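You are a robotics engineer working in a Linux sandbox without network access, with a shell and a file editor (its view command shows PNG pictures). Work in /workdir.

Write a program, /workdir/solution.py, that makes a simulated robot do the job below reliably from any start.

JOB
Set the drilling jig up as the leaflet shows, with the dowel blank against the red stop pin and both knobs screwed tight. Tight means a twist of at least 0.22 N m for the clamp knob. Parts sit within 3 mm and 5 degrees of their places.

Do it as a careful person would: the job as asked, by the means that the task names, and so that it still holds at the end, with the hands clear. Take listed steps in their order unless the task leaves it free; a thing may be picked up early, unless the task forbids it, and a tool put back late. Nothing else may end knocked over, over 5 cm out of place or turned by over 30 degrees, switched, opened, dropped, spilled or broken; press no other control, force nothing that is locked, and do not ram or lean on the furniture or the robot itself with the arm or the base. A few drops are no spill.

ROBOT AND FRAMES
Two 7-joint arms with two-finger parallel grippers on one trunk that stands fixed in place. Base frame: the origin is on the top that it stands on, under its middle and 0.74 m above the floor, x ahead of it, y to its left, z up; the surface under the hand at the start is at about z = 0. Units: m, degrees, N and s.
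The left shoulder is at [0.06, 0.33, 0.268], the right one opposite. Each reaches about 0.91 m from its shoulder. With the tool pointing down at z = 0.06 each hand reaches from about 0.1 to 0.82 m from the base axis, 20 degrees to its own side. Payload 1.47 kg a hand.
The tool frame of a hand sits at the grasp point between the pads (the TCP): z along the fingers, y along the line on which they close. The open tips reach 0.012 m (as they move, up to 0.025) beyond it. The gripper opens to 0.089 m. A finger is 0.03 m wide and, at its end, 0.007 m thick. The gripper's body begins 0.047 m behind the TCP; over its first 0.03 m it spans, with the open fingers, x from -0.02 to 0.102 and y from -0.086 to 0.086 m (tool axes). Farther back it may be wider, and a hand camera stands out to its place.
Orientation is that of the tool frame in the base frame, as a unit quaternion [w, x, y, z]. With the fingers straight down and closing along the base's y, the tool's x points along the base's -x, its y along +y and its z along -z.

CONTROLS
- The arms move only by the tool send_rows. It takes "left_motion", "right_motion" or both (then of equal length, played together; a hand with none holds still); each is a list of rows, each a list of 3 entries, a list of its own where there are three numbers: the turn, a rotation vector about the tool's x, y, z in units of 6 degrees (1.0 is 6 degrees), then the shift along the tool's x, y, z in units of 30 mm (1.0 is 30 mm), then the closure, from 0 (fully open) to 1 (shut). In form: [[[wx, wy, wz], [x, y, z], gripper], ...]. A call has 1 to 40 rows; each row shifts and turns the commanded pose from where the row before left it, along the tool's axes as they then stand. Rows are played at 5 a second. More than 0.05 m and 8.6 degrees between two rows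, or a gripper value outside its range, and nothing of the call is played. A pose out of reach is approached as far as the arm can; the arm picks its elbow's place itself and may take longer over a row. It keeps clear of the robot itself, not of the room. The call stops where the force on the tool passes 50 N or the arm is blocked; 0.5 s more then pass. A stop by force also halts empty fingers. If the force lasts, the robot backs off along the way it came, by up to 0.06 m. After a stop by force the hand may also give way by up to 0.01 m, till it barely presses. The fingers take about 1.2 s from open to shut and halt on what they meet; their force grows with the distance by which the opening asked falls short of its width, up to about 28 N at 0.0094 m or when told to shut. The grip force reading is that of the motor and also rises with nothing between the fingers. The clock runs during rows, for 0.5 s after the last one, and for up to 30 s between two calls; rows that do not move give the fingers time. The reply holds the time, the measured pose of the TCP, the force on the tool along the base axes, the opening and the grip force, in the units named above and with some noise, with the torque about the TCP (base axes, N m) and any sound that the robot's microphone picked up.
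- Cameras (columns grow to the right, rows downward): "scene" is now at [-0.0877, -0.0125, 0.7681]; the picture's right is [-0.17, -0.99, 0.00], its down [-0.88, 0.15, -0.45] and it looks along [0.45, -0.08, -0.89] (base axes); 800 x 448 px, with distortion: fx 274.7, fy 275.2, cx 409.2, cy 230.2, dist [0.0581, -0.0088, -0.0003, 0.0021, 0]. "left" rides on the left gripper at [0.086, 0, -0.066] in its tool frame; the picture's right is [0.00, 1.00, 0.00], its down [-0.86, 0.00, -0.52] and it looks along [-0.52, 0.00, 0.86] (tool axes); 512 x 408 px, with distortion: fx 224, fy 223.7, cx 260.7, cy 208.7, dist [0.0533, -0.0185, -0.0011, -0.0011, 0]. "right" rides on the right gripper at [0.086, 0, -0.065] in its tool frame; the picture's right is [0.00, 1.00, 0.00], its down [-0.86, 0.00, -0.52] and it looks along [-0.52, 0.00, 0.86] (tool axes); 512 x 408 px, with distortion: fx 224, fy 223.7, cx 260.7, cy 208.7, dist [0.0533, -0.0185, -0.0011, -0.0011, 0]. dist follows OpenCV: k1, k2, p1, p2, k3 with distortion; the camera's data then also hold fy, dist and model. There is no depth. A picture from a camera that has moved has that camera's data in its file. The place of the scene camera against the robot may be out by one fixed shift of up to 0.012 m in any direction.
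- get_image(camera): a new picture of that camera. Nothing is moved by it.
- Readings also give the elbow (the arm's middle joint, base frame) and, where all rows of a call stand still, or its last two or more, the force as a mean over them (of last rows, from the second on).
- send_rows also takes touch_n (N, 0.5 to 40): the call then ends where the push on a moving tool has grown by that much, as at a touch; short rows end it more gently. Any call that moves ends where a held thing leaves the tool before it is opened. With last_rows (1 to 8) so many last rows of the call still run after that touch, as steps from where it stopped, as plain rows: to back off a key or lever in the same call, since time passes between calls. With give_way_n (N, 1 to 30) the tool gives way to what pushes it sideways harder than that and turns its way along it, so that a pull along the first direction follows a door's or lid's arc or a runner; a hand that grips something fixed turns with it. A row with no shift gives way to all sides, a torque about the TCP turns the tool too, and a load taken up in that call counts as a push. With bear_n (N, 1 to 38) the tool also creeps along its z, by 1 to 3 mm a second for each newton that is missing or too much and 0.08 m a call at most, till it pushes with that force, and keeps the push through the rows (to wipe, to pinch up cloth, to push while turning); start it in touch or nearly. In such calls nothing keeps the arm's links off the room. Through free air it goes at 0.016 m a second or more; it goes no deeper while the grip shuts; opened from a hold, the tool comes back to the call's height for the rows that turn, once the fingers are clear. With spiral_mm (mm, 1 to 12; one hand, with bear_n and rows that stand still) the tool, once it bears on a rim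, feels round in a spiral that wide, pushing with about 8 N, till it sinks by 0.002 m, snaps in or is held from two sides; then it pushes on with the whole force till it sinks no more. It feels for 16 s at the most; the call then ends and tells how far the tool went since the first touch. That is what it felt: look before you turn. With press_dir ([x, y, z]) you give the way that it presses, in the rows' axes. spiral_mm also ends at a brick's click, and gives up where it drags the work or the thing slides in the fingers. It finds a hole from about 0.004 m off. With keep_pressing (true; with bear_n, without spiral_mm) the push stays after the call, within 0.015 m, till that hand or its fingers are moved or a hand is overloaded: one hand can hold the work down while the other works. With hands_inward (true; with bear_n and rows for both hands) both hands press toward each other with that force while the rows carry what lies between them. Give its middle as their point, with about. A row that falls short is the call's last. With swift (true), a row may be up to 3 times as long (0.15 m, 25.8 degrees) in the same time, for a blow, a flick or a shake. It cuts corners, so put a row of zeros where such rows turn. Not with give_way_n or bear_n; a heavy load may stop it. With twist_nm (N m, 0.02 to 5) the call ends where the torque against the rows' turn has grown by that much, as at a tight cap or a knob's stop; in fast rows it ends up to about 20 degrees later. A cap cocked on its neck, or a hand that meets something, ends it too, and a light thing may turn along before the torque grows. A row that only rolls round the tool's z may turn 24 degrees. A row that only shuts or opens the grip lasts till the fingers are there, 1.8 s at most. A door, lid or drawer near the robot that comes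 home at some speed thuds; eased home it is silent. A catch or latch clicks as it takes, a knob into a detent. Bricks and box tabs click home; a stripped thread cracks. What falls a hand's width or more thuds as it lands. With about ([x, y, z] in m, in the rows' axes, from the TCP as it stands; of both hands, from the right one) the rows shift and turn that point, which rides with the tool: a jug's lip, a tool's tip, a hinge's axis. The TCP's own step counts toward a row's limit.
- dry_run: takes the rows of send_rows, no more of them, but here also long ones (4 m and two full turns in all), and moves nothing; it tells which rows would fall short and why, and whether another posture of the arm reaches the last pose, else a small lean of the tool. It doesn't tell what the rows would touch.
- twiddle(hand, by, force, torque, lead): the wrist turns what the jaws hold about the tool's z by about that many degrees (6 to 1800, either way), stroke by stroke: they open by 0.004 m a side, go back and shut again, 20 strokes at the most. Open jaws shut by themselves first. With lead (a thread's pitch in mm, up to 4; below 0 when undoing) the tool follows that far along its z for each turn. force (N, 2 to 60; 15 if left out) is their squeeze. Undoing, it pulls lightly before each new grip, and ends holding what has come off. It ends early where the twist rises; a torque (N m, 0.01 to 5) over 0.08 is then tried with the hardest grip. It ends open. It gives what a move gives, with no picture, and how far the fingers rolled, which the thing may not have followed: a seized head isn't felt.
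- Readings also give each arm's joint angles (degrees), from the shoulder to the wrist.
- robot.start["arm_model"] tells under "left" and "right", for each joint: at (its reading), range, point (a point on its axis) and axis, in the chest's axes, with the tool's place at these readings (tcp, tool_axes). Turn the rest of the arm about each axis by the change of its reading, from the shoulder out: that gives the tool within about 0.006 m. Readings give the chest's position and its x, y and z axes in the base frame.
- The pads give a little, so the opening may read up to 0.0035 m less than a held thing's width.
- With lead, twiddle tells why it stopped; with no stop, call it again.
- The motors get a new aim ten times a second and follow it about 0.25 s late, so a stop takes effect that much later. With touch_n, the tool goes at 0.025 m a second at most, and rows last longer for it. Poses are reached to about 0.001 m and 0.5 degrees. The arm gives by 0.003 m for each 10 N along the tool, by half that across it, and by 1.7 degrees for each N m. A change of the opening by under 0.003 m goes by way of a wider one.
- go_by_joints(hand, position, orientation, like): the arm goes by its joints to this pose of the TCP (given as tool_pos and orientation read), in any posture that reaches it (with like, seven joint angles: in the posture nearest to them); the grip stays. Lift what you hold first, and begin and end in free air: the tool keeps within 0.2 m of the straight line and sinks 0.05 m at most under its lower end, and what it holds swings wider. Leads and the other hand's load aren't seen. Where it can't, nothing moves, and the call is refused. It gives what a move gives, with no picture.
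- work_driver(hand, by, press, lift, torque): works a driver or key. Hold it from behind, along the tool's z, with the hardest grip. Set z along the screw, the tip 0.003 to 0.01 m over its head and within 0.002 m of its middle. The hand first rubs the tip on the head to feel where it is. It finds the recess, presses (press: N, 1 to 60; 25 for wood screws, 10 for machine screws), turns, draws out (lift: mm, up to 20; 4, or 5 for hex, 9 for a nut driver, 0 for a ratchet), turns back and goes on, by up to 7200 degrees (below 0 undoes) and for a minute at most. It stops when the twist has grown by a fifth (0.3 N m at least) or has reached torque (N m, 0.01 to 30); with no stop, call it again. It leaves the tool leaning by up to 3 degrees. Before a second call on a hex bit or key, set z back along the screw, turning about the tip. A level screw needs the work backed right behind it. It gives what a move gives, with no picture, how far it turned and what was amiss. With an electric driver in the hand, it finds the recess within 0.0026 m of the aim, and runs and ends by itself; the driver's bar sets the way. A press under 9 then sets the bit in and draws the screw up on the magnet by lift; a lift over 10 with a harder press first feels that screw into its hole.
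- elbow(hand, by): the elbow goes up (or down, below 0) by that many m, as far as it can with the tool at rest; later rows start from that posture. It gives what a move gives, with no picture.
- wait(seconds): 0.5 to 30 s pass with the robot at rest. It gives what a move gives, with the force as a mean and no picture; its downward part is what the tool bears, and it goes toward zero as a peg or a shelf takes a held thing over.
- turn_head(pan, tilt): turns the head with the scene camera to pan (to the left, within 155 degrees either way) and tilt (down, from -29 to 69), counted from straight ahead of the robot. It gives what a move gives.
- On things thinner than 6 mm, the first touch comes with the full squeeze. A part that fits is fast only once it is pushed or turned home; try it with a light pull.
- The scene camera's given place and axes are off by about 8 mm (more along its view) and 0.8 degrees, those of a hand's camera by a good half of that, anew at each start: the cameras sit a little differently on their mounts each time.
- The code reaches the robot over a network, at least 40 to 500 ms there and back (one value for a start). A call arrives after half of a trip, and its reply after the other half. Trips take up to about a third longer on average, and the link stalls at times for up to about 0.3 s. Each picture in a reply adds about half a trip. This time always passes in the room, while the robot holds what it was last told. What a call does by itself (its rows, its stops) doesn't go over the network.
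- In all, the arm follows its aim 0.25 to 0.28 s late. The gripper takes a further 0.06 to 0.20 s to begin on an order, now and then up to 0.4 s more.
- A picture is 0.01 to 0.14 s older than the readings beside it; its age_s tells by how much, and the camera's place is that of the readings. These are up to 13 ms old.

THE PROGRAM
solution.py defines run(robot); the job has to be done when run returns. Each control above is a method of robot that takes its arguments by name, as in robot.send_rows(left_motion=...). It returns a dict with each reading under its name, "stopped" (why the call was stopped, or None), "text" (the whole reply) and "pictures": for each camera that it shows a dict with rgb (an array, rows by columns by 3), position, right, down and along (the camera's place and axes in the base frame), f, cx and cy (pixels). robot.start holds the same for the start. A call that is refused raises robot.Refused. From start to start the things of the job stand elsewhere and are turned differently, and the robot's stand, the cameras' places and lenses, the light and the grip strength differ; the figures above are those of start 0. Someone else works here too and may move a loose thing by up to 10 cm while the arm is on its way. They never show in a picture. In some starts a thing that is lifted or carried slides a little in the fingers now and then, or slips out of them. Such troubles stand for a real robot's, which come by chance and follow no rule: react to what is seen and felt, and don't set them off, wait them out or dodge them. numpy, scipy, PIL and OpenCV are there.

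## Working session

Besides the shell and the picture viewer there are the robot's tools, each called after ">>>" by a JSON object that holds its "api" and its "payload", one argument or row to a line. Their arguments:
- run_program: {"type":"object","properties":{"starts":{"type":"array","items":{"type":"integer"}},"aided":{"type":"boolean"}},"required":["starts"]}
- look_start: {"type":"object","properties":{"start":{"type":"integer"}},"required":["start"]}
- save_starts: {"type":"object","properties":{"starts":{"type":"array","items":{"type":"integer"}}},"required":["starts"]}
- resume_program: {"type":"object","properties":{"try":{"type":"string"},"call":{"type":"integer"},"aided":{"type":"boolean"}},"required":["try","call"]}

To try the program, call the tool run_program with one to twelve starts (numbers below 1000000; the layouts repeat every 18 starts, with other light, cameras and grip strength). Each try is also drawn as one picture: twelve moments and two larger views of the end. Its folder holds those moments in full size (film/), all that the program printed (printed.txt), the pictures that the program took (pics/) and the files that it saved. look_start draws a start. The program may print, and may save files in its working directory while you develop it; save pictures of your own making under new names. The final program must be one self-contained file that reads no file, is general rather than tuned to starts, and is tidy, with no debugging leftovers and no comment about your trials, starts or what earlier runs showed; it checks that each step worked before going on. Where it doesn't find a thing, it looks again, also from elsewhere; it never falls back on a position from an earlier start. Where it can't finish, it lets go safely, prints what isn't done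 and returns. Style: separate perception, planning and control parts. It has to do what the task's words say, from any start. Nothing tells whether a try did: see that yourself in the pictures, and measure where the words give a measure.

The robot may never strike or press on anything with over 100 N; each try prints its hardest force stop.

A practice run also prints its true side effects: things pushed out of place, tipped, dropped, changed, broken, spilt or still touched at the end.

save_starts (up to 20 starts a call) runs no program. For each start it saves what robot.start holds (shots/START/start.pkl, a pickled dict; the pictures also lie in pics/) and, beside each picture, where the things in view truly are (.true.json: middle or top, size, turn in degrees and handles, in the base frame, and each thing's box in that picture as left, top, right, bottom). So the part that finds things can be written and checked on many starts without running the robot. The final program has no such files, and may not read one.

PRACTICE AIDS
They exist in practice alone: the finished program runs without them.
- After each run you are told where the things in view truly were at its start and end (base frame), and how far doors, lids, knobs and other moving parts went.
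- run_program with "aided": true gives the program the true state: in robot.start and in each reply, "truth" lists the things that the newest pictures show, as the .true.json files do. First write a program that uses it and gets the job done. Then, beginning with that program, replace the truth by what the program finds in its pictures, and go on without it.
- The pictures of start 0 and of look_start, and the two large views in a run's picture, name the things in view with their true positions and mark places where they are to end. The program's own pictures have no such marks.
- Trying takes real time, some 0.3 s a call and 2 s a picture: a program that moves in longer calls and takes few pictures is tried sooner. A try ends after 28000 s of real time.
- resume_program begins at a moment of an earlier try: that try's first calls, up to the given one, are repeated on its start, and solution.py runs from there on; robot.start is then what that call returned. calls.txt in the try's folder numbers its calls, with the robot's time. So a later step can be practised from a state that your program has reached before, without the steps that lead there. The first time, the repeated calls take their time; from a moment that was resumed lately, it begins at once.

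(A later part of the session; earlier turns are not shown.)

```bash
cd /workdir && sed -n 231,470p src/h_plan.py && cat src/i_hand.py
```

```text
    for bearing, reach, height in itertools.product(range(-20, 91, 15), (0.17, 0.25), (0.34, 0.44, 0.54)):
        yaw = np.sign(arm.shoulder[1]) * bearing * DEG
        found.append(arm.postures(hanging(arm.shoulder * (1, 1, 0) + reach * rot_z(yaw)[:, 0] + height * UP, yaw)))
    joints = np.vstack(found)
    joints = joints[(arm.margins(joints).min(1) > 10 * DEG) & (np.abs(joints[:, 4]) < 90 * DEG)]
    joints = joints[planner.clearance(joints, hand_balls(FULL_GAP)).min(1) > 5 * MM]
    return joints, planner.strain(joints)


def turns_of(period):
    """The turns about its z axis that bring a part with this period into a like pose."""
    return [upright(yaw=yaw * DEG) for yaw in range(0, 360, period or 15)]


def lowest(shape, frame):
    return carry(frame, shape.corners)[:, 2].min()


def grips_for(shape, pinch, lean, floors):
    """The part's poses in a tool that leans so far about its closing axis, the deepest holds first.

    Each floor is a direction in the part's frame, and the height along it below which the fingertips may not reach.
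    """
    axes, width, holds = pinch.axes(lean), pinch.width * MM, []
    tips = np.array([0.015, width / 2 + 0.011])
    for aside in np.array([0, -5, 5, -9, 9, -12, 12]) * MM:
        middle = np.array(pinch.contact) * MM + aside * axes[:, 0]
        deepest = min([0.014] + [(middle @ up - tips @ np.abs(up @ axes[:, :2]) - height) / -(axes[:, 2] @ up)
                                 for up, height in floors])
        for depth in [deepest, *np.arange(deepest - 3 * MM, 2 * MM, -3 * MM)]:
            holds.append((depth - 0.22 * abs(aside), middle + (depth - tip_reach(width)) * axes[:, 2]))
    own, balls = Obstacles(shape.solids), hand_balls(width + 0.005)
    tools = [pose(position, axes) for merit, position in sorted(holds, key=lambda hold: -hold[0]) if merit > -2 * MM]
    return [inverse(tool) for tool in tools if np.all(own.distances(carry(tool, balls[:, :3])) > 0.6 * balls[:, 3])]


def floor_under(shape, frame):
    """The floor for the fingertips when the part stands in this pose."""
    return frame[2, :3], (shape.corners @ frame[2, :3]).min() + 1.3 * MM


def backed_off(tool, rise):
    """The tool so much higher, by a way that keeps what lies between its pads in their middle."""
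    way = UP - tool[2, 1] * tool[:3, 1]
    return shifted(tool, rise * way / way[2])


def slant_of(tool):
    return np.pi - tilt_of(tool)


def stage_of(frame):
    """0 for a part that is about upright, 1 for one on its side, 2 for one on its head."""
    return round(tilt_of(frame) / (90 * DEG))


@dataclass
class Stand:
    """How an arm holds a part at one place: the part's pose, and the arm's postures above it and at it."""
    cost: float
    frame: np.ndarray
    postures: np.ndarray
    opening: float
    stroke: float = 0.0  # how far the tool can roll there


@dataclass
class Transfer:
    """One way to move a part."""
    cost: float
    side: str
    width: float
    grip: np.ndarray
    start: Stand
    goal: Stand
    to_seat: bool

    def holds(self):
        """The hand and the pose of its tool at either end."""
        return [(self.side, stand.frame @ inverse(self.grip)) for stand in (self.start, self.goal)]


class Mover:
    """Plans how the arms bring one part to its seat: at once, or by way of a free spot on the table.

    A thorough one tries many more holds, and lets the robot's parts come closer to each other.
    """

    def __init__(self, room, part, arms, joints, balked, thorough):
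        self.room, self.part, self.kind, self.joints, self.balked = room, part, part.kind, joints, balked
        self.patience, berth = (60, 0.013) if thorough else (1, 0.02)
        self.planners = {side: Planner(arms[side], room.solids(part), arms[other].fixed_balls, berth)
                         for side, other in itertools.permutations(arms)}
        self.stances = {}

    def stand(self, side, frames, grip, width, near):
        """The easiest way to hold the part at one of its like poses, or None."""
        options = []
        for frame in frames:
            tool = frame @ inverse(grip)
            rise = max(self.room.hover(frame) - lowest(self.kind.shape, frame), 0.03)
            balks = sum(side == who and distance < 0.02 and angle < 25 * DEG
                        for who, (distance, angle) in ((who, separation(tool, at)) for who, at in self.balked))
            for spare in (0.012, 0.006):
                opening = min(width + spare, FULL_GAP)
                key = (side, tool.tobytes(), rise, opening, near.tobytes())
                if key not in self.stances:
                    self.stances[key] = self.planners[side].stance([backed_off(tool, rise), tool], hand_balls(opening), near)
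                if stance := self.stances[key]:
                    options.append(Stand(stance[0] + (0.012 - spare) * 200 + 2 * balks, frame, stance[1], opening))
                    break
        return min(options, key=lambda option: option.cost, default=None)

    def stand_to_turn(self, side, frames, grip, width, near):
        """The same for a knob on its stud, where the tool also needs room to roll."""
        options = []
        for stand in filter(None, (self.stand(side, [frame], grip, width, near) for frame in frames)):
            rolls = self.planners[side].rolls(stand.postures[1], hand_balls(width + 0.009))
            if len(rolls) > 3:
                stand.stroke = abs(rolls[-1, 6] - rolls[0, 6])
                stand.cost += 120 * DEG / stand.stroke - 1
                stand.postures = np.vstack([stand.postures, rolls[3::3]])
                options.append(stand)
        return min(options, key=lambda option: option.cost, default=None)

    def turning(self):
        """The easiest way to take hold of a knob that is on its stud, or None."""
        pinch, options = self.kind.pinches[0], []
        grip, width = grips_for(self.kind.shape, pinch, 0, [(UP, pinch.floor * MM)])[0], pinch.width * MM
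        for side in self.planners:
            if stand := self.stand_to_turn(side, self.seats(), grip, width, self.joints[side]):
                options.append(Transfer(stand.cost, side, width, grip, stand, stand, True))
        return min(options, key=lambda option: option.cost, default=None)

    def pushing(self):
        """The easiest way to take hold of the dowel where it lies in the jig, or None."""
        return self.easiest(self.part.frame, self.seats(), (0, 15), True)

    def seats(self):
        return [self.room.seat(self.part) @ turn for turn in turns_of(0 if self.kind is KNOB else self.kind.period)]

    def holds(self, start, pinch, lean, floors):
        """The grips by which the part can be taken from this pose, each with the like poses that it suits."""
        axes, groups = pinch.axes(lean), {}
        spins = (0, 15, -15, 25, -25) if self.kind is DOWEL else (0,)
        frames = [self.kind.turned(start, rot_x(spin * DEG)) @ turn
                  for spin in spins for turn in turns_of(self.kind.period)]
        leanings = [(abs(frame[2, :3] @ axes[:, 1]), slant_of(frame[:3, :3] @ axes)) for frame in frames]
        for (sideways, slant), frame in sorted(zip(leanings, frames), key=lambda item: tuple(np.round(item[0], 2))):
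            if sideways < np.sin(40 * DEG) and slant < MOST_SLANT:
                groups.setdefault(tuple(np.round(frame[2, :3], 2)), []).append(frame)
        for frames in groups.values():
            for grip in grips_for(self.kind.shape, pinch, lean, floors + [floor_under(self.kind.shape, frames[0])]):
                yield grip, frames

    def transfers(self, start, goals, leans, to_seat):
        """The ways to take the part from a pose to one of the goals, with the tool leaning on it by these angles."""
        for side, pinch, lean in itertools.product(self.planners, self.kind.pinches, leans):
            axes, width = pinch.axes(lean), pinch.width * MM
            ends = [goal for goal in goals
                    if abs(goal[2, :3] @ axes[:, 1]) < 0.15 and slant_of(goal[:3, :3] @ axes) < MOST_SLANT]
            if not ends:
                continue
            up, floor = floor_under(self.kind.shape, ends[0])
            floors = [(up, pinch.floor * MM if to_seat else floor - lowest(self.kind.shape, ends[0]))]
            for grip, starts in itertools.islice(self.holds(start, pinch, lean, floors), self.patience):
                if first := self.stand(side, starts, grip, width, self.joints[side]):
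                    stand = self.stand_to_turn if to_seat and self.kind is KNOB else self.stand
                    last = stand(side, ends, grip, width, first.postures[0])
                    dbg('   option', side, pinch.heading, lean, to_seat, round(first.cost, 1), last and round(last.cost, 1))  #dbg
                    if last:
                        slants = sum(slant_of(end.frame @ inverse(grip)) for end in (first, last))
                        cost = first.cost + last.cost + pinch.cost + slants / (20 * DEG)
                        yield Transfer(cost, side, width, grip, first, last, to_seat)
                    break

    def easiest(self, start, goals, leans, to_seat):
        """The easiest transfer to one of the goals, or None; the leans are tried in turn until one is easy."""
        options = []
        for lean in leans:
            options += self.transfers(start, goals, {lean % 360, -lean % 360}, to_seat)
            if any(option.cost < EASY for option in options):
                break
        return min(options, key=lambda option: option.cost, default=None)

    def rests(self, spot, stage):
        """The poses of this stage in which the part can be laid down at a spot."""
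        frames = [frame for frame in map(self.kind.lying, ((0, 0), *self.kind.tumbles)) if stage_of(frame) == stage]
        if stage == 0:
            return [spot @ turn @ frames[0] for turn in turns_of(self.kind.period)]
        return [spot @ turn @ frame @ flip for turn in turns_of(30) for frame in frames for flip in turns_of(180)]

    def onward(self, start, spots):
        """The easiest transfer to the seat or, for a tumbled part, to a more upright rest at one of the spots."""
        stage = stage_of(start)
        if stage == 0:
            return self.easiest(start, self.seats(), (0,) if self.kind is KNOB else (0, 15, 30), True)
        if self.kind is PIN:
            return self.easiest(start, self.seats(), LEANS[1], True)
        rise = 6 * MM * UP * (self.kind is WASHER)  # the leaning fingers reach below so thin a part
        ways = []
        for spot in spots:
            if way := self.easiest(start, self.rests(shifted(spot, rise), stage - 1), LEANS[2 * stage - 1], False):
                ways.append(way)
                if way.cost < self.tolerable(stage):
                    break
        return min(ways, key=lambda way: way.cost, default=None)

    def relay(self, start, spots):
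        """The easiest transfer of the part, as upright as it is, to a spot from which its way on is easy."""
        stage = stage_of(start)
        for spot in spots:
            goals = self.rests(spot, stage)
            if stage == 1:
                goals = sorted((goal for goal in goals if goal[0, 2] < -0.7), key=lambda goal: goal[0, 2])
            if transfer := self.easiest(start, goals, LEANS[2 * stage], False):
                onward = self.onward(transfer.goal.frame, [spot])
                if onward and onward.cost < self.tolerable(stage):
                    return transfer
        return None

    @staticmethod
    def tolerable(stage):
        return EASY * (2.5 if stage else 2)

    def best(self):
        """The transfer to make next, or None."""
        start, spots = self.part.frame, self.room.free_spots(self.part)
        onward = self.onward(start, spots)
        if onward and onward.cost < self.tolerable(stage_of(start)):
            return onward
        relay = self.relay(start, spots)
        return relay if relay and (onward is None or relay.cost + EASY < onward.cost) else onward


EASY, MOST_SLANT = 7.0, 63 * DEG
# The tool's leans on a part (degrees), by the sum of its stages where it is taken and where it is laid down.
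LEANS = [(0, 15, 30, 45, 58), (45, 30, 58), (90, 75, 105, 60, 120, 45, 135), (135, 150, 122), (180, 165, 150, 135)]


# ======================================================================================================================
# Control
# ======================================================================================================================

class Trouble(Exception):
    """A move or a look didn't come off as planned."""


class Refusal(Trouble):
    """A move can't be made at all."""


class Defeat(Exception):
    """There is nothing left to try."""


class Hand:
    """One arm with its gripper and camera. Both hands share one dictionary with the latest readings."""

    def __init__(self, robot, readings, side):
        self.robot, self.readings, self.side = robot, readings, side
        self.arm = ArmModel(readings["arm_model"][side], np.array(readings["chest position"]))
        self.camera = Camera(readings["pictures"][side], self.tool)
        self.aim, self.closure = self.tool, 0.0
        self.load, self.grip, self.width = None, None, None  # the part held, its pose in the tool's frame, its width

    def reading(self, name):
        return np.array(self.readings[f"{self.side}_{name}"], float)

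    @property
    def tool(self):
        return pose(self.reading("tool_pos"), Rotation.from_quat(np.roll(self.reading("orientation"), -1)).as_matrix())

    @property
    def joints(self):
        return self.reading("joint angles") * DEG

    @property
    def gap(self):
        return float(self.reading("finger_gap"))

    def call(self, control, **arguments):
        """Runs one of the robot's controls, and tells why it stopped early, if it did."""
        try:
            reply = getattr(self.robot, control)(**arguments)
        except self.robot.Refused as refusal:
            raise Refusal(f"the {self.side} arm refused a move: {refusal}") from None
        self.readings.update(reply)
        if self.load is not None and self.gap < self.width - 7 * MM:
            part, self.load, self.aim = self.load, None, self.tool
            part.lose(self.tool[:3, 3])
            raise Trouble(f"the {part.kind.name} slipped out of the {self.side} hand")
        return reply["stopped"]

    def send(self, rows, **options):
        """Plays rows of shift (m) and turn (rad) in the tool's axes, and keeps track of the pose they aim at."""
        motion = [[list(row[3:] / (6 * DEG)), list(row[:3] / 0.03), self.closure] for row in np.array(rows, float)]
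        stopped = self.call("send_rows", **{f"{self.side}_motion": motion}, **options)
        for row in rows:
            self.aim = self.aim @ nudge(row)
        if stopped or "bear_n" in options or separation(self.aim, self.tool)[0] > 6 * MM:
            self.aim = self.tool
        return stopped

    def rest(self, rows=2):
        self.send(np.zeros((rows, 6)))

    def rows_to(self, target, shares):
        """Rows that take the tool along the straight way to the target, through these shares of it."""
        way = inverse(self.aim) @ target
        turn = Rotation.from_matrix(way[:3, :3]).as_rotvec()
        return [(share - before) * np.r_[Rotation.from_rotvec(-before * turn).apply(way[:3, 3]), turn]
                for before, share in zip(np.r_[0, shares], shares)]

    def glide(self, target, step=0.02):
        """Moves the tool straight to the target through free air, easing in and out."""
        for _ in range(2):
            distance, angle = separation(self.aim, target)
            count = int(np.ceil(1.6 * max(distance / step, angle / (7 * DEG)))) + 1
            shares = (1 - np.cos(np.linspace(0, np.pi, min(count, 38) + 1)[1:])) / 2
            if stopped := self.send(self.rows_to(target, shares) + [np.zeros(6)] * 2):
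                raise Trouble(f"the {self.side} hand was {stopped}")
            if separation(self.tool, target)[0] < 2 * MM or np.linalg.norm(self.reading("wrist_force")) > 3:
                break
            self.aim = self.tool
        self.check_arrival(target)

    def check_arrival(self, target):
        distance, angle = separation(self.tool, target)
        if distance > 4 * MM or angle > 3 * DEG:
            raise Trouble(f"the {self.side} hand fell short of its place")

    def feel(self, target, step, force):
        """Moves the tool straight toward the target by so much a row, and tells whether it touched something."""
        count = max(int(np.ceil(separation(self.aim, target)[0] / step)), 1)
        for left in range(count, -1, -40):
            rows = self.rows_to(target, np.arange(1, left + 1) / max(left, 1)) + [np.zeros(6)]
            if self.send(rows[:40], touch_n=force):
                return True
        self.check_arrival(target)
        return False

    def wiggle(self):
        """Bears down and feels round in a small spiral, until what the hand holds sinks or is held from two sides."""
        self.send(np.zeros((5, 6)), bear_n=6, spiral_mm=3, press_dir=list(-self.aim[2, :3]))

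    def tug(self):
        """Pulls lightly upward, and tells whether what the hand holds stays where it is."""
        start = self.tool[2, 3]
        for _ in range(10):
            self.send(self.rows_to(shifted(self.aim, 1.5 * MM * UP), [1.0]) + [np.zeros(6)] * 3)
            if self.reading("wrist_force")[2] < -3.5:
                return True
            if self.tool[2, 3] > start + 4 * MM:
                break
        return False

    def screw(self, point, angle, step, **options):
        """Turns the tool clockwise about the vertical through a point, and tells whether it was stopped."""
        count = int(np.ceil(angle / step - 1e-6))
        turn = upright(z=-PITCH * MM * angle / count / (2 * np.pi), yaw=-angle / count)
        way = inverse(self.aim) @ pose(point) @ turn @ pose(-point) @ self.aim
        return self.send([np.r_[way[:3, 3], Rotation.from_matrix(way[:3, :3]).as_rotvec()]] * count + [np.zeros(6)],
                         **options)

    def roll_back(self, target):
        """Rolls the open hand back to the target, and sets it right if it has strayed."""
        angle = yaw_of(inverse(self.aim) @ target)
        count = int(abs(angle) / (22 * DEG)) + 1
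        if stopped := self.send([np.r_[0, 0, 0, 0, 0, angle / count]] * count + [np.zeros(6)] * 2):
            raise Trouble(f"the {self.side} hand was {stopped}")
        distance, angle = separation(self.tool, target)
        if distance > 1.5 * MM or angle > 2 * DEG:
            self.aim = self.tool
            self.glide(target)

    def swing(self, route):
        """Goes by the joints through the postures, in legs so short that the arm can only take the planned way.

        Where the robot refuses even a very short leg, the tool goes straight over it instead.
        """
        for start, goal in zip([self.joints] + route, route):
            leg, done = 1 / np.ceil(np.max(np.abs(goal - start) / LONGEST_LEG) + 1e-9), 0.0
            while done < 0.999:
                shares = dict.fromkeys(min(done + length * leg, 1.0) for length in (1, 0.5, 1.4, 0.75, 0.25))
                done = next((share for share in shares if self.reach(start + share * (goal - start))), None)
                if done is None:
                    done = min(shares)
                    self.glide(self.arm.tool(start + done * (goal - start)))
        self.rest()

    def reach(self, joints):
        """Goes to a nearby posture, and tells whether the robot would."""
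        tool = self.arm.tool(joints)
        try:
            stopped = self.call("go_by_joints", hand=self.side, position=list(tool[:3, 3]), like=list(joints / DEG),
                                orientation=list(np.roll(Rotation.from_matrix(tool[:3, :3]).as_quat(), 1)))
        except Refusal:
            return False
        self.aim = self.tool if stopped else tool
        if stopped:
            raise Trouble(f"the {self.side} arm was {stopped}")
        if np.linalg.norm(self.arm.elbow(self.joints) - self.arm.elbow(joints)) > 0.06:
            raise Trouble(f"the {self.side} arm took another posture than planned")
        return True

    def open_to(self, gap):
        closure = float(np.clip(1 - gap / FULL_GAP, 0, 1))
        if closure != self.closure:
            self.closure = closure
            self.rest()

    def shut_on(self, width):
        """Grips with all its force, and tells whether a thing of this width is between the fingers."""
        self.open_to(width - 0.015)
        if self.reading("grasp_force") < 15:
            self.rest()
        return -7.5 * MM < self.gap - width < 2 * MM

    def balls(self):
        """The balls that fill the hand and what it holds, in the tool's frame."""
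        held = [] if self.load is None else [load_balls(self.load.kind.shape, self.grip)]
        return np.vstack([hand_balls(self.gap), *held])

    def bulk(self, joints=None):
        """The balls that fill the whole arm, in this posture or the present one."""
        return np.vstack([self.arm.column, self.arm.balls(self.joints if joints is None else joints, self.balls())])

    def view(self, picture, other):
        """A picture of this hand's camera, with both arms where they are now."""
        links = self.bulk()[:len(COLUMN_BALLS) + FIRST_WRIST_BALL]
        return View(picture["rgb"], self.camera, self.tool, [(finger_shape(self.gap), self.tool)],
                    np.vstack([links, other.bulk()]))


LONGEST_LEG = DEG * np.array([45, 35, 45, 35, 60, 50, 200])
```

```bash
cd /workdir && cat src/j_crew.py && sed -n 1,200p src/k_job.py
```

```text
class Crew:
    """Both hands at work in the room: one moves while the other waits out of its way."""

    def __init__(self, robot, room):
        self.robot, self.room, self.readings = robot, room, dict(robot.start)
        self.hands = {side: Hand(robot, self.readings, side) for side in ("right", "left")}
        self.right, self.left = self.hands.values()

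    def other(self, hand):
        return self.left if hand is self.right else self.right

    def look(self, hand):
        return hand.view(self.robot.get_image(camera=hand.side)["pictures"][hand.side], self.other(hand))

    def look_from_head(self):
        picture = self.robot.get_image(camera="scene")["pictures"]["scene"]
        return View(picture["rgb"], Camera(picture, np.eye(4)), np.eye(4),
                    balls=np.vstack([hand.bulk() for hand in self.hands.values()]))

    def planner(self, hand):
        """Plans for the hand as if the other arm were out of the way."""
        return Planner(hand.arm, self.room.solids(hand.load), self.other(hand).arm.fixed_balls)

    def go(self, hand, joints):
        """Takes the arm to a posture by a free way."""
        planner = Planner(hand.arm, self.room.solids(hand.load, passing=True), self.other(hand).bulk())
        route = planner.route(hand.joints, joints, hand.balls())
        dbg(' go', hand.side, fmt(hand.arm.tool(joints)), np.round(joints / DEG), 'route', route and len(route))  #dbg
        if route is None:
            raise Refusal(f"there is no free way for the {hand.side} arm")
        hand.swing(route)

    def make_way(self, hand, postures):
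        """Has the other arm wait high on its own side, clear of the hand's way through the postures and of the jig."""
        other = self.other(hand)
        way = np.vstack([np.linspace(*leg, 4) for leg in zip([hand.joints, *postures], postures)])
        passing, working = (np.vstack([hand.arm.balls(joints, hand.balls()) for joints in some]) for some in (way, postures))
        passing = np.vstack([passing[passing[:, 3] > 0.012],
                             [(*carry(self.room.base, (x, 0, z)), 0.04) for x in (-0.1, 0.1) for z in (0.2, 0.35)]])
        joints, costs = waiting_postures(self.planner(other))
        staying = costs.min() + (-1 if effort(joints, other.joints).min() < 0.15 else 30)
        free = ball_gaps(other.arm.balls(joints, hand_balls(FULL_GAP))[:, 2:], hand.bulk()).min(1) > 0.025
        joints, costs = np.vstack([joints[free], other.joints]), np.r_[costs[free], staying]
        best, least = None, np.inf
        for posture, cost in sorted(zip(joints, costs + effort(joints, other.joints)), key=lambda option: option[1]):
            if cost < least:
                balls = other.arm.balls(posture, hand_balls(FULL_GAP))[1:]
                cost += 20 * max(0.12 - ball_gaps(balls[2:], passing).min(), 0)
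                cost += 400 * max(0.028 - ball_gaps(balls, working).min(), 0)
                best, least = (posture, cost) if cost < least else (best, least)
        if effort(best, other.joints) > 0.01:
            self.go(other, best)

    def withdraw(self, hand):
        """Lifts the hand, and what it holds, straight up until it is above all that stands round it."""
        lowest_point = carry(hand.tool, hand.balls()[:, :3])[:, 2].min()
        if (rise := self.room.hover(hand.tool) + 0.004 - lowest_point) > 2 * MM:
            hand.glide(shifted(hand.aim, rise * UP), 0.012)

    def release(self, hand):
        part, hand.load = hand.load, None
        part.lose((hand.tool @ hand.grip)[:3, 3])
        hand.open_to(hand.width + 0.008)

    def free_hands(self):
        """Leaves both hands empty and above the things on the table; a held part is first lowered until it rests."""
        for hand in self.hands.values():
            with suppress(Trouble):
                if hand.load is not None:
                    hand.feel(shifted(hand.aim, -hand.aim[2, 3] * UP), 2 * MM, 3)
            with suppress(Trouble):
                if hand.load is not None:
                    self.release(hand)
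                elif hand.reading("grasp_force") > 5:
                    hand.open_to(hand.gap + 0.008)
                self.withdraw(hand)

    def park(self):
        """Leaves both hands empty and high on their own sides."""
        if self.room.base is not None:
            self.free_hands()
            for hand in self.hands.values():
                with suppress(Trouble):
                    self.make_way(hand, [hand.joints])

    def look_at(self, hand, point, height, heading, most=6.0):
        """A picture of the point from about this height and heading, or None if the arm can't easily take one."""
        planner, options = self.planner(hand), []
        for tool, cost in viewpoints(point, height, heading):
            if stance := planner.stance([tool], hand_balls(FULL_GAP), hand.joints):
                options.append((stance[0] + cost, stance[1][0]))
        cost, joints = min(options, key=lambda option: option[0], default=(np.inf, None))
        if cost > most:
            dbg(' no view', hand.side, point, height, heading, cost)  #dbg
            return None
        try:
            self.make_way(hand, [joints])
            hand.open_to(FULL_GAP)
            self.go(hand, joints)
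        except Refusal:
            return None
        return self.look(hand)


# ======================================================================================================================
# The job
# ======================================================================================================================

# Where each hand looks first: the point from the jig's middle, and the tool's height and heading.
SURVEY = {"right": [(0.1, 0, 0.3, 0), (0, 0, 0.17, -90), (0, 0, 0.17, -20), (0, 0, 0.17, 50), (0, -0.05, 0.3, 90),
                    (0.08, -0.27, 0.3, 90), (-0.1, -0.27, 0.3, 0), (-0.1, 0, 0.3, 0)],
          "left": [(-0.05, 0.25, 0.3, 0), (0.12, 0.25, 0.3, 0), (0, 0.05, 0.3, 90), (0, 0, 0.17, 70),
                   (0, 0, 0.17, -20), (0, 0, 0.17, -110)]}


class Scout:
    """Takes the hands' cameras round the table, and keeps the room up to date with what they show."""

    def __init__(self, crew):
        self.crew, self.room = crew, crew.room
        self.sides = itertools.cycle((0, 25, -25))

    def tour(self, hand, rise=0.0):
        found = [self.crew.look_at(hand, self.room.base[:2, 3] + (x, y), height + rise, heading)
                 for x, y, height, heading in SURVEY[hand.side]]
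        return [view for view in found if view]

    def glance(self):
        """Finds the jig, the leaflets and the wall roughly, before the arms move."""
        crew, room = self.crew, self.room
        for turn in (None, (-10, 55), (-35, 55), (15, 60), (0, 69)):
            if turn:
                crew.right.call("turn_head", pan=turn[0], tilt=turn[1])
            views = [crew.look(crew.right), crew.look(crew.left), crew.look_from_head()]
            room.base = find_base(views)
            if room.base is not None:
                room.leaflets = find_leaflets(views)
                reached = min(y - radius for _, y, _, radius in crew.right.bulk())
                room.wall = find_wall(views[:1], room.base, room.fixtures()) or reached - 2 * room.doubt
                return
        raise Trouble("the jig is nowhere to be seen")

    def measure(self, hand, base_known):
        """Pictures from a tour of the hand, which also serve to set its camera and the jig's place right."""
        views = []
        for rise in (0.0, 0.04, 0.08):
            views += self.tour(hand, rise)
            base = calibrate(views, self.room.base, base_known) if views else None
            if base is not None:
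                self.room.base = base
                return views
        raise Trouble(f"the {hand.side} camera doesn't show the jig well enough")

    def survey(self):
        crew, room = self.crew, self.room
        self.glance()
        views = self.measure(crew.right, False)
        room.wall, room.doubt = find_wall(views, room.base, room.fixtures()) or room.wall, 0.0
        views += self.measure(crew.left, True)
        leaflets = [(frame, 1) for frame in find_leaflets(views)] + [(frame, 0) for frame in room.leaflets]
        room.leaflets = [frame for frame, _ in distinct(leaflets, 0.4)]
        for kind in dict.fromkeys(part.kind for part in room.parts):
            found = find_parts(views, kind, kind.lying(level=kind.perch * MM), room.area, room.things())
            dbg(' found', kind.name, *[fmt(f) + ' %.2f' % s for f, s in found[:3]])  #dbg
            frames = [frame for frame, score in found if score > kind.bar(frame)]
            for part, frame in zip([part for part in room.parts if part.kind is kind], frames):
                part.frame = frame
                self.note_holder(part, views)

    def note_holder(self, part, views):
        """Adds the rest under the dowel, or the stand round the pin, to the things in the room."""
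        below = upright(*part.frame[:2, 3], 0, yaw_of(part.frame))
        if part.kind is DOWEL:
            self.room.holders.append(Part(DOWEL_REST, frame=below))
        if part.kind is PIN:
            frame, _ = pinpoint(views, PIN_STAND, below, 0.003, np.pi, self.room.things())
            self.room.holders.append(Part(PIN_STAND, frame=frame))

    def around(self, point, turns):
        """Pictures of a point, from headings that are turned by these angles from the arm's own."""
        views = []
        for hand in sorted(self.crew.hands.values(), key=lambda hand: np.linalg.norm(hand.tool[:3, 3] - point)):
            bearing = np.arctan2(*(point - hand.arm.shoulder)[1::-1]) / DEG
            for turn in turns[len(views):]:
                views += filter(None, [self.crew.look_at(hand, point, 0.2, bearing + turn, 9)])
        return views

    def follow_pushed(self, part, views, point):
        """Finds the loose things near a point again that the part may have pushed as it fell."""
        for other in self.room.loose(part):
            blockers = self.room.things(other)
            known = Fit(views, other.kind, other.frame, blockers)
            if np.linalg.norm(known.middle - point) < 0.2 and known.sight > 1.0 and not known.credible:
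                frame, score = pinpoint(views, other.kind, other.frame, 0.035, 30 * DEG, blockers)
                dbg(' pushed?', other.kind.name, fmt(inverse(other.frame) @ frame), round(known.score, 2), round(score, 2))  #dbg
                if score > max(known.score + 0.1, other.kind.bar(frame) - 0.1):
                    other.frame = frame

    def plain_fits(self, part, views, area):
        """Fits in the area for the ways in which the part can rest squarely on the table or on the jig."""
        kind, room, blockers = part.kind, self.room, self.room.things(part)
        jig = carry(room.base, BASE.corners)[:, :2]
        jig = np.c_[np.maximum(jig.min(0), np.min(area, 1)), np.minimum(jig.max(0), np.max(area, 1))]
        places = [(area, 0, {kind.perch}), (jig, PLATE_TOP, {part.seat[2], part.entry})]
        fits = []
        for where, ground, perches in places[:1 + np.all(np.diff(jig) > 0.02)]:
            rests = [kind.lying(level=level * MM) for level in {ground} | perches]
            for rest in rests + [kind.lying(tumble, ground * MM) for tumble in kind.tumbles]:
                fits += [Fit(views, kind, frame, blockers) for frame, score in find_parts(views, kind, rest, where, blockers)
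                         if score > 0.3 and room.allows(part, frame)]
        return sorted(fits, key=lambda fit: -fit.evidence)

    def spot(self, part, views, area):
        """The best fit of the part in the area as close pictures show it, or None."""
        kind, blockers = part.kind, self.room.things(part)

        def free_fits(frames):
            return [Fit(views, kind, frame, blockers, free=True) for frame in frames if self.room.allows(part, frame)]

        fits = self.plain_fits(part, views, area)
        fits += free_fits(loosened(views, kind, fit.frame, blockers) for fit in fits[:4])
        for lead in leads(views, kind, area, blockers)[:8 if kind.colour == "grey" else 3]:
            if not any(fit.convincing for fit in fits):
                fits += free_fits(find_askew(views, kind, lead, blockers))
        dbg(' spot', kind.name, *[fmt(f.frame) + ' %.2f %.1f' % (f.score, f.sight) for f in sorted(fits, key=lambda f: -f.evidence)[:3]])  #dbg
        return max((fit for fit in fits if fit.credible), key=lambda fit: fit.evidence, default=None)

    def examine(self, part, point, reach=0.15):
        """Looks closely for the part round a point, each time from other sides, and tells whether it is there."""
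        views = self.around(point, np.array([-60, 0, 60]) + next(self.sides))
        if not views:
            return False
        if part.kind is not DOWEL and self.room.over_jig(point) and self.confirm(part, views):
            return True
        self.follow_pushed(part, views, point)
        fit = self.spot(part, views, [(max(middle - reach, low), min(middle + reach, high))
                                      for middle, (low, high) in zip(point, self.room.area)])
        if fit and not fit.convincing and np.linalg.norm((fit.middle - point)[:2]) > 0.07 and reach > 0.1:
            return self.examine(part, fit.middle, 0.06)
        part.frame = fit and fit.frame
        return fit is not None

    def seek(self, part):
        """Finds a part again: where it was last known to be, and else all over the table."""
        crew, room, kind = self.crew, self.room, part.kind
        if part.trail is not None and self.examine(part, part.trail):
            return
        for rise in (0.0, 0.04):
            views = self.tour(crew.right, rise) + self.tour(crew.left, rise)
            points = [(pose(fit.middle), fit.evidence) for fit in self.plain_fits(part, views, room.area)]
            points = distinct(points, 0.1)[:3] + [(pose(lead), -1) for lead in leads(views, kind, room.area, room.things(part))[:3]]
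            if any(self.examine(part, point[:3, 3], 0.08) for point, _ in distinct(points, 0.07)):
                return
        raise Defeat(f"the {kind.name} is nowhere to be seen")

    def sits(self, part, views, seat):
        """Whether the pictures show the part within 3 mm and 5 degrees of the seat."""
        frame, score = find_seated(views, part.kind, seat, self.room.things(part))
        distance, angle = separation(frame, seat)
        dbg(' placed', part.kind.name, fmt(inverse(seat) @ frame), round(score, 2))  #dbg
        return score > 0.36 and distance < 3 * MM and (angle if part.kind.period > 90 else tilt_of(frame)) < 5 * DEG

    def confirm(self, part, views):
        """Counts the part as seated if the pictures show it there; a knob, if it is at the start of its thread."""
        seat = self.room.seat(part)
        if part.kind is KNOB:
            seat[2, 3] = (THREAD_START - PITCH / 2) * MM
        if views and self.sits(part, views, seat):
            part.frame, part.seated = seat, True
        return part.seated


class Fitter:
    """Moves one part with one hand, as a transfer lays down."""

    def __init__(self, crew, part, transfer):
        self.crew, self.room, self.hand = crew, crew.room, crew.hands[transfer.side]
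        self.part, self.kind, self.transfer = part, part.kind, transfer

    def approach(self):
        start = self.transfer.start
        self.crew.make_way(self.hand, [*start.postures, *self.transfer.goal.postures])
        self.hand.open_to(start.opening)
        self.crew.go(self.hand, start.postures[0])

    def reach_down(self, tool):
        """Lowers the open hand from above to this pose."""
        hand = self.hand
        hand.glide(backed_off(tool, hand.aim[2, 3] - tool[2, 3]))
        if hand.feel(tool, 4 * MM, 5):
            raise Trouble(f"the {hand.side} hand met something on its way to the {self.kind.name}")

    def pick(self):
        hand, part, kind, transfer = self.hand, self.part, self.kind, self.transfer
        self.approach()
        above, view, expected = hand.aim, self.crew.look(hand), transfer.start.frame
        frame, score = pinpoint([view], kind, expected, 0.006, turn_step(kind.shape), self.room.things(part))
        dbg(' seen', fmt(frame), fmt(inverse(expected) @ frame), round(score, 2), 'sight', round(sight_of([view], kind, expected, self.room.things(part)), 2))  #dbg
        part.lose(carry(expected, kind.middle))
        if sight_of([view], kind, expected, self.room.things(part)) < 0.3:
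            frame = expected
        elif score < kind.bar(frame) - (0.14 if separation(frame, expected)[0] < 2.5 * MM else 0):
```

```bash
cd /workdir && sed -n 201,450p src/k_job.py; cat dev/tail.py
```

```text
            raise Trouble(f"the {kind.name} isn't where it was")
        tool = frame @ inverse(transfer.grip)
        self.reach_down(tool)
        if not hand.shut_on(transfer.width):
            raise Trouble(f"the {hand.side} hand missed the {kind.name}")
        hand.load, hand.grip, hand.width = part, inverse(hand.tool) @ frame, hand.gap
        hand.grip[1, 3] = transfer.grip[1, 3]
        transfer.start.frame = frame
        hand.glide(shifted(hand.aim, (above[2, 3] - tool[2, 3]) * UP), 0.012)

    def check_grip(self):
        """Sees how the part sits in the fingers now, and tells whether that is still about as planned."""
        hand = self.hand
        view = self.crew.look(hand)
        frame, score = find_in_hand(view, self.kind, view.tool @ hand.grip, ())
        hand.grip = inverse(view.tool) @ frame
        slide, swing = separation(hand.grip, self.transfer.grip)
        return slide < 0.012 and swing < 14 * DEG

    def lower(self, goal, entry):
        """Lowers the held part to the goal, feeling its way in from the entry's height, and tells if it got there."""
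        hand = self.hand

        def tool_at(height):
            return shifted(goal, (height - goal[2, 3]) * UP) @ inverse(hand.grip)

        def height():
            dbg('   at', np.round((inverse(goal) @ hand.tool @ hand.grip)[:3, 3] / MM, 1), 'entry', round((entry - goal[2, 3]) / MM, 1))  #dbg
            return (hand.tool @ hand.grip)[2, 3]

        hand.glide(tool_at(max(height(), entry + 8 * MM)))
        if hand.feel(tool_at(entry + 5 * MM), 4 * MM, 4):
            return False
        below = tool_at(goal[2, 3] - 8 * MM)
        hand.feel(below, 1.2 * MM, 3)
        for slack in (min(2 * MM, entry - goal[2, 3] - 2.5 * MM), 1.5 * MM):
            if height() < goal[2, 3] + slack:
                break
            hand.wiggle()
            hand.feel(shifted(hand.aim, (below[2, 3] - hand.aim[2, 3]) * UP), 1.2 * MM, 3)
        return height() < goal[2, 3] + 2 * MM

    def insert(self):
        """Puts the held part in its seat."""
        hand, seat = self.hand, self.transfer.goal.frame
        for _ in range(3):
            if not self.check_grip():
                raise Trouble(f"the {self.kind.name} has slid in the {hand.side} hand")
            if self.kind is DOWEL:
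                done = self.lay_against_pin(seat)
            elif self.kind is KNOB:
                done = self.start_thread(seat)
            else:
                done = self.lower(seat, self.part.entry * MM)
            if done:
                return
            self.crew.withdraw(hand)
        raise Trouble(f"the {self.kind.name} won't go into its seat")

    def lay_against_pin(self, seat):
        return self.lower(shifted(seat, 4 * MM * self.room.base[:3, 0]), self.part.entry * MM) and self.slide(0.014)

    def slide(self, reach):
        """Slides the dowel along its vees, and tells whether it has met the pin within reach."""
        hand = self.hand
        hand.glide(shifted(hand.aim, 0.7 * MM * UP))
        return hand.feel(shifted(hand.aim, -reach * self.room.base[:3, 0]), 0.6 * MM, 3)

    def push_home(self):
        """Takes hold of the dowel where it lies in the jig, and slides it until it meets the pin."""
        hand, transfer = self.hand, self.transfer
        self.approach()
        self.reach_down(transfer.start.frame @ inverse(transfer.grip))
        if not (hand.shut_on(transfer.width) and self.slide(0.025)):
            raise Trouble(f"the {self.kind.name} doesn't meet the pin")
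        hand.open_to(transfer.width + 0.008)
        self.crew.withdraw(hand)

    def start_thread(self, seat):
        """Sets the knob on its stud, turns it under a light push, and tries with a light pull that it has caught."""
        hand = self.hand
        if not self.lower(shifted(seat, (THREAD_START * MM - seat[2, 3]) * UP), STUD_TOP * MM):
            return False
        hand.screw((hand.tool @ hand.grip)[:3, 3], self.transfer.goal.stroke, 8 * DEG, bear_n=4, twist_nm=SNUG)
        return hand.tug()

    def set_down(self, goal):
        """Puts the held part down on the table, or back where it came from."""
        hand, in_stand = self.hand, self.kind is PIN and tilt_of(goal) < 5 * DEG
        self.check_grip()
        if not self.lower(goal, goal[2, 3] + (12 if in_stand else 5) * MM):
            raise Trouble(f"something is in the way of the {self.kind.name}")
        self.crew.release(hand)
        self.crew.withdraw(hand)
        self.part.frame = goal

    def take_back(self):
        """Puts the held part back, or else leaves the hand with it where there is a free way straight down."""
        crew, hand, start = self.crew, self.hand, self.transfer.start
        crew.withdraw(hand)
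        crew.go(hand, start.postures[0])
        with suppress(Trouble):
            self.set_down(start.frame)
        if hand.load is not None:
            crew.go(hand, start.postures[0])

    def deliver(self):
        """Takes the held part to its goal, or else back. Gives pictures of it if it has been put in its seat."""
        crew, hand, transfer = self.crew, self.hand, self.transfer
        try:
            crew.go(hand, transfer.goal.postures[0])
            if not transfer.to_seat:
                self.set_down(transfer.goal.frame)
                return []
            self.insert()
        except Trouble:
            if hand.load is not None:
                self.take_back()
            raise
        crew.release(hand)
        near = crew.look(hand)
        crew.withdraw(hand)
        return [near, crew.look(hand)]

    def tighten(self):
        """Runs the knob down its stud stroke by stroke, then turns it slowly until the twist says it is tight."""
        hand, stand, width = self.hand, self.transfer.start, self.transfer.width
        stud, tool = stand.frame[:3, 3], stand.frame @ inverse(self.transfer.grip)
        self.approach()
        self.reach_down(tool)
        twists, turned = [], 0.0
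        while turned < 2 * np.pi * ((THREAD_START - self.part.seat[2]) / PITCH + 2):
            if not hand.shut_on(width):
                raise Trouble(f"the {hand.side} hand missed the {self.kind.name}")
            if twists:
                preload = float(np.clip(hand.reading("ft_torque")[2], -0.2, 0.2))
                stopped = hand.screw(stud, min(stand.stroke, 56 * DEG), 1.5 * DEG, twist_nm=twists.pop(0) - preload)
                if stopped and "torque" in stopped:
                    break
            elif stopped := hand.screw(stud, stand.stroke, 8 * DEG, twist_nm=SNUG):
                twists = list(TIGHT)
            turned += max(separation(hand.tool, tool)[1], 20 * DEG)
            hand.open_to(width + 0.009)
            hand.roll_back(tool)
        else:
            raise Trouble(f"the {self.kind.name} doesn't come tight")
        dbg(' tight after', round(turned / 2 / np.pi, 2), 'turns')  #dbg
        hand.open_to(width + 0.009)
        near = self.crew.look(hand)
        self.crew.withdraw(hand)
        return [near, self.crew.look(hand)]


# Twists (N m): the one at which a knob has met its washer, and those tried next, all well over the 0.22 asked for.
SNUG, TIGHT = 0.12, (0.4, 0.36, 0.32, 0.3)


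class Job:
    """The leaflet's steps, one after the other."""

    def __init__(self, robot):
        self.room = Room()
        self.crew = Crew(robot, self.room)
        self.scout = Scout(self.crew)
        self.balked = []     # the hands and tool poses that came to nothing
        self.jolted = False  # whether something may have fallen on the dowel

    def plan(self, part, task):
        """The transfer that a mover finds for this task, or None."""
        arms = {side: hand.arm for side, hand in self.crew.hands.items()}
        joints = {side: hand.joints for side, hand in self.crew.hands.items()}
        movers = (Mover(self.room, part, arms, joints, self.balked, thorough) for thorough in (False, True))
        return next(filter(None, map(task, movers)), None)

    def advance(self, part):
        """Brings the part one transfer nearer to its seat."""
        if part.frame is None:
            self.jolted |= part.trail is not None and self.room.over_jig(part.trail, 0.04) and self.dowel.seated
            return self.scout.seek(part)
        self.mind_dowel()
        transfer = self.plan(part, Mover.best)
        if transfer is None:
            part.lose(part.frame[:3, 3])
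            raise Trouble(f"no hand can take the {part.kind.name} to its place")
        fitter, balks = Fitter(self.crew, part, transfer), len(self.balked)
        self.balked += transfer.holds()
        fitter.pick()
        self.scout.confirm(part, fitter.deliver())
        if part.frame is None:
            raise Trouble(f"the {part.kind.name} doesn't show in its seat")
        del self.balked[balks:]

    @property
    def dowel(self):
        return next(part for part in self.room.parts if part.kind is DOWEL)

    def mind_dowel(self):
        """Pushes a jolted dowel back against the pin, as soon as a hand can get at it and unless it is clamped."""
        if self.jolted and not any(part.tight for part in self.room.parts):
            if transfer := self.plan(self.dowel, Mover.pushing):
                self.balked += transfer.holds()
                Fitter(self.crew, self.dowel, transfer).push_home()
                self.jolted = False

    def tighten(self, part):
        self.mind_dowel()
        transfer = self.plan(part, Mover.turning)
        if transfer is None:
            raise Trouble(f"no hand can turn the {part.kind.name}")
        self.balked += transfer.holds()
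        views, seat = Fitter(self.crew, part, transfer).tighten(), self.room.seat(part)
        if not (self.scout.sits(part, views, seat) or self.scout.sits(part, self.scout.around(seat[:3, 3], (-50, 50)), seat)):
            raise Trouble(f"the {part.kind.name} is stuck above its washer")
        part.frame, part.tight = seat, True

    def persist(self, step, done, tries):
        """Does a step until it is done, with the hands freed after each trouble."""
        for _ in range(tries):
            if done():
                return
            dbg('==', checkpoint(self), next((part.kind.name for part in self.room.parts if not part.done), ''))  #dbg
            try:
                step()
            except Trouble as trouble:
                print(f"{trouble}; trying again")
                dbg('!!', trouble)  #dbg
                self.crew.free_hands()
        if not done():
            raise Defeat("too many tries came to nothing")

    def run(self):
        try:
            if not restore(self):  #dbg
             self.scout.survey()
            for part in self.room.parts:
                self.persist(lambda: self.advance(part), lambda: part.seated, 18)
                self.persist(lambda: self.tighten(part), lambda: part.done, 3)
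                self.balked.clear()
        except (Trouble, Defeat) as reason:
            print(f"Giving up: {reason}.")
        self.crew.park()
        undone = [part.kind.name + (" (not tight)" if part.seated else "") for part in self.room.parts if not part.done]
        print("Not done: " + ", ".join(undone) + "." if undone else "The jig is set up, and both knobs are tight.")


def run(robot):
    Job(robot).run()


# ---- development only: recording of calls and log ----
import pickle as _pickle, time as _time, traceback as _tb
np.set_printoptions(precision=2, suppress=True, linewidth=200)
_FILES = {}
def dbg(*a):
    if 'log' in _FILES: _FILES['log'].write(' '.join(map(str, a)) + '\n'); _FILES['log'].flush()
    elif _FILES.get('echo'): print(*a)
def fmt(f):
    import warnings; warnings.filterwarnings('ignore', 'Gimbal')
    r = Rotation.from_matrix(f[:3, :3]).as_euler('ZYX', degrees=True)
    return '[%.1f %.1f %.1f | %.1f %.1f %.1f]' % (*(f[:3, 3] * 1000), *r)
def _pack(reply):
    out = dict(reply)
    out['pictures'] = {c: dict(p, rgb=cv2.imencode('.png', np.asarray(p['rgb']))[1].tobytes()) for c, p in reply.get('pictures', {}).items()}
    return out
class _Recorder:
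    def __init__(self, robot):
        self.robot, self.start, self.Refused, self.n = robot, robot.start, robot.Refused, 0
        if _STATE is not None: self.start, self.n = _STATE['start'], _STATE['n']
        self.first = dict(self.start, pictures={c: dict(p, rgb=np.zeros((2, 2, 3), np.uint8)) for c, p in self.start['pictures'].items()})
        self.file = open('calls.pkl', 'wb'); _pickle.dump(('start', {}, _pack(self.start)), self.file)
        self.cpu = _time.process_time()
    def __getattr__(self, name):
        def control(**k):
            self.n += 1
            if _time.time() - _FILES['t0'] > 2300: raise SystemExit('WATCHDOG')
            cpu = _time.process_time() - self.cpu
            try: r = getattr(self.robot, name)(**k)
            except self.Refused as e:
                _pickle.dump((name, k, str(e)), self.file); self.file.flush(); dbg('  #%d' % self.n, name, 'REFUSED', e, np.round(k.get('like', []))); raise
            _pickle.dump((name, k, _pack(r)), self.file); self.file.flush()
            side = k.get('hand') or k.get('camera') or ('left' if 'left_motion' in k else 'right')
            o = {a: b for a, b in k.items() if a not in ('press_dir', 'hand', 'camera', 'left_motion', 'right_motion', 'position', 'orientation', 'like')}
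            line = '  #%d %s %s' % (self.n, name[:5], side[0].upper())
            if cpu > 1: line += ' cpu%.0f' % cpu
            if side + '_tool_pos' in r:
                q = r[side + '_orientation']
                J = np.array(r[side + '_joint angles'])
                line += ' t%.0f %s gap%.1f F%s M%s J%s' % (r['time_s'], fmt(pose(r[side + '_tool_pos'], Rotation.from_quat(q[1:] + q[:1]).as_matrix())), r[side + '_finger_gap'] * 1000, r[side + '_wrist_force'], r[side + '_ft_torque'], np.round(J).astype(int).tolist())
                if 'like' in k and np.abs(J - k['like']).max() > 6: line += ' OFF%s' % np.round(J - k['like'])
                if side + '_motion' in k: line += ' n%d' % len(k[side + '_motion'])
            line = line.replace(', ', ' ')
            notes = [l.split('; the commanded')[0] for l in r['text'].split('\n') if 'joints allow' not in l and not l.startswith(('left_', 'right_', 'time_s', 'chest', 'head pan'))] if name != 'get_image' else []
            notes = [l.replace('the force on the tool changed by as much as was asked', 'TOUCH').replace('stopped in ', '').replace(' (left hand)', '').replace(' (right hand)', '') for l in notes]
            dbg(line, str(o).replace("'", '')[:70] if o else '', *notes)
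            self.cpu = _time.process_time()
            return r
        return control
def checkpoint(job):
    r, n = job.room, job.crew.robot.n
    _pickle.dump(dict(n=n, start=job.crew.robot.first, base=r.base, wall=r.wall, leaflets=r.leaflets, holders={{'pin stand': 'stop pin', 'dowel rest': 'dowel blank'}[h.kind.name]: h.frame for h in r.holders},
        parts=[(p.frame, p.seated, p.trail, p.tight) for p in r.parts], hands={s: (h.camera.mount, h.closure) for s, h in job.crew.hands.items()}), open('state_%d.pkl' % n, 'wb'))
    return n
def restore(job):
    if _STATE is None: return False
    r, S = job.room, _STATE
    r.base, r.wall, r.leaflets, r.doubt = S['base'], S['wall'], S['leaflets'], 0.0
    r.holders = [Part(h, frame=S['holders'][k.name]) for k, h in ((PIN, PIN_STAND), (DOWEL, DOWEL_REST)) if k.name in S['holders']]
    for p, st in zip(r.parts, S['parts']):
        p.frame, p.seated, p.trail, p.tight = (tuple(st) + (False,))[:4]
        if isinstance(p.trail, tuple): p.trail = p.trail[0]
    job.crew.readings.update({k: v for k, v in job.crew.robot.robot.start.items() if k != 'pictures'})
    for s, h in job.crew.hands.items():
        h.camera.mount, h.closure = S['hands'][s]; h.aim = h.tool
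    job.crew.right.rest(1)
    for h in job.crew.hands.values(): h.aim = h.tool
    return True
_run = run
def run(robot):
    _FILES['log'] = open('log.txt', 'w')
    t = _FILES['t0'] = _time.time()
    try: _run(_Recorder(robot))
    except SystemExit as e: dbg('EXIT', e); print(e)
    except Exception: dbg(_tb.format_exc()); print(_tb.format_exc()[-300:])
    dbg('real s', round(_time.time() - t), 'cpu', round(_time.process_time()))
```

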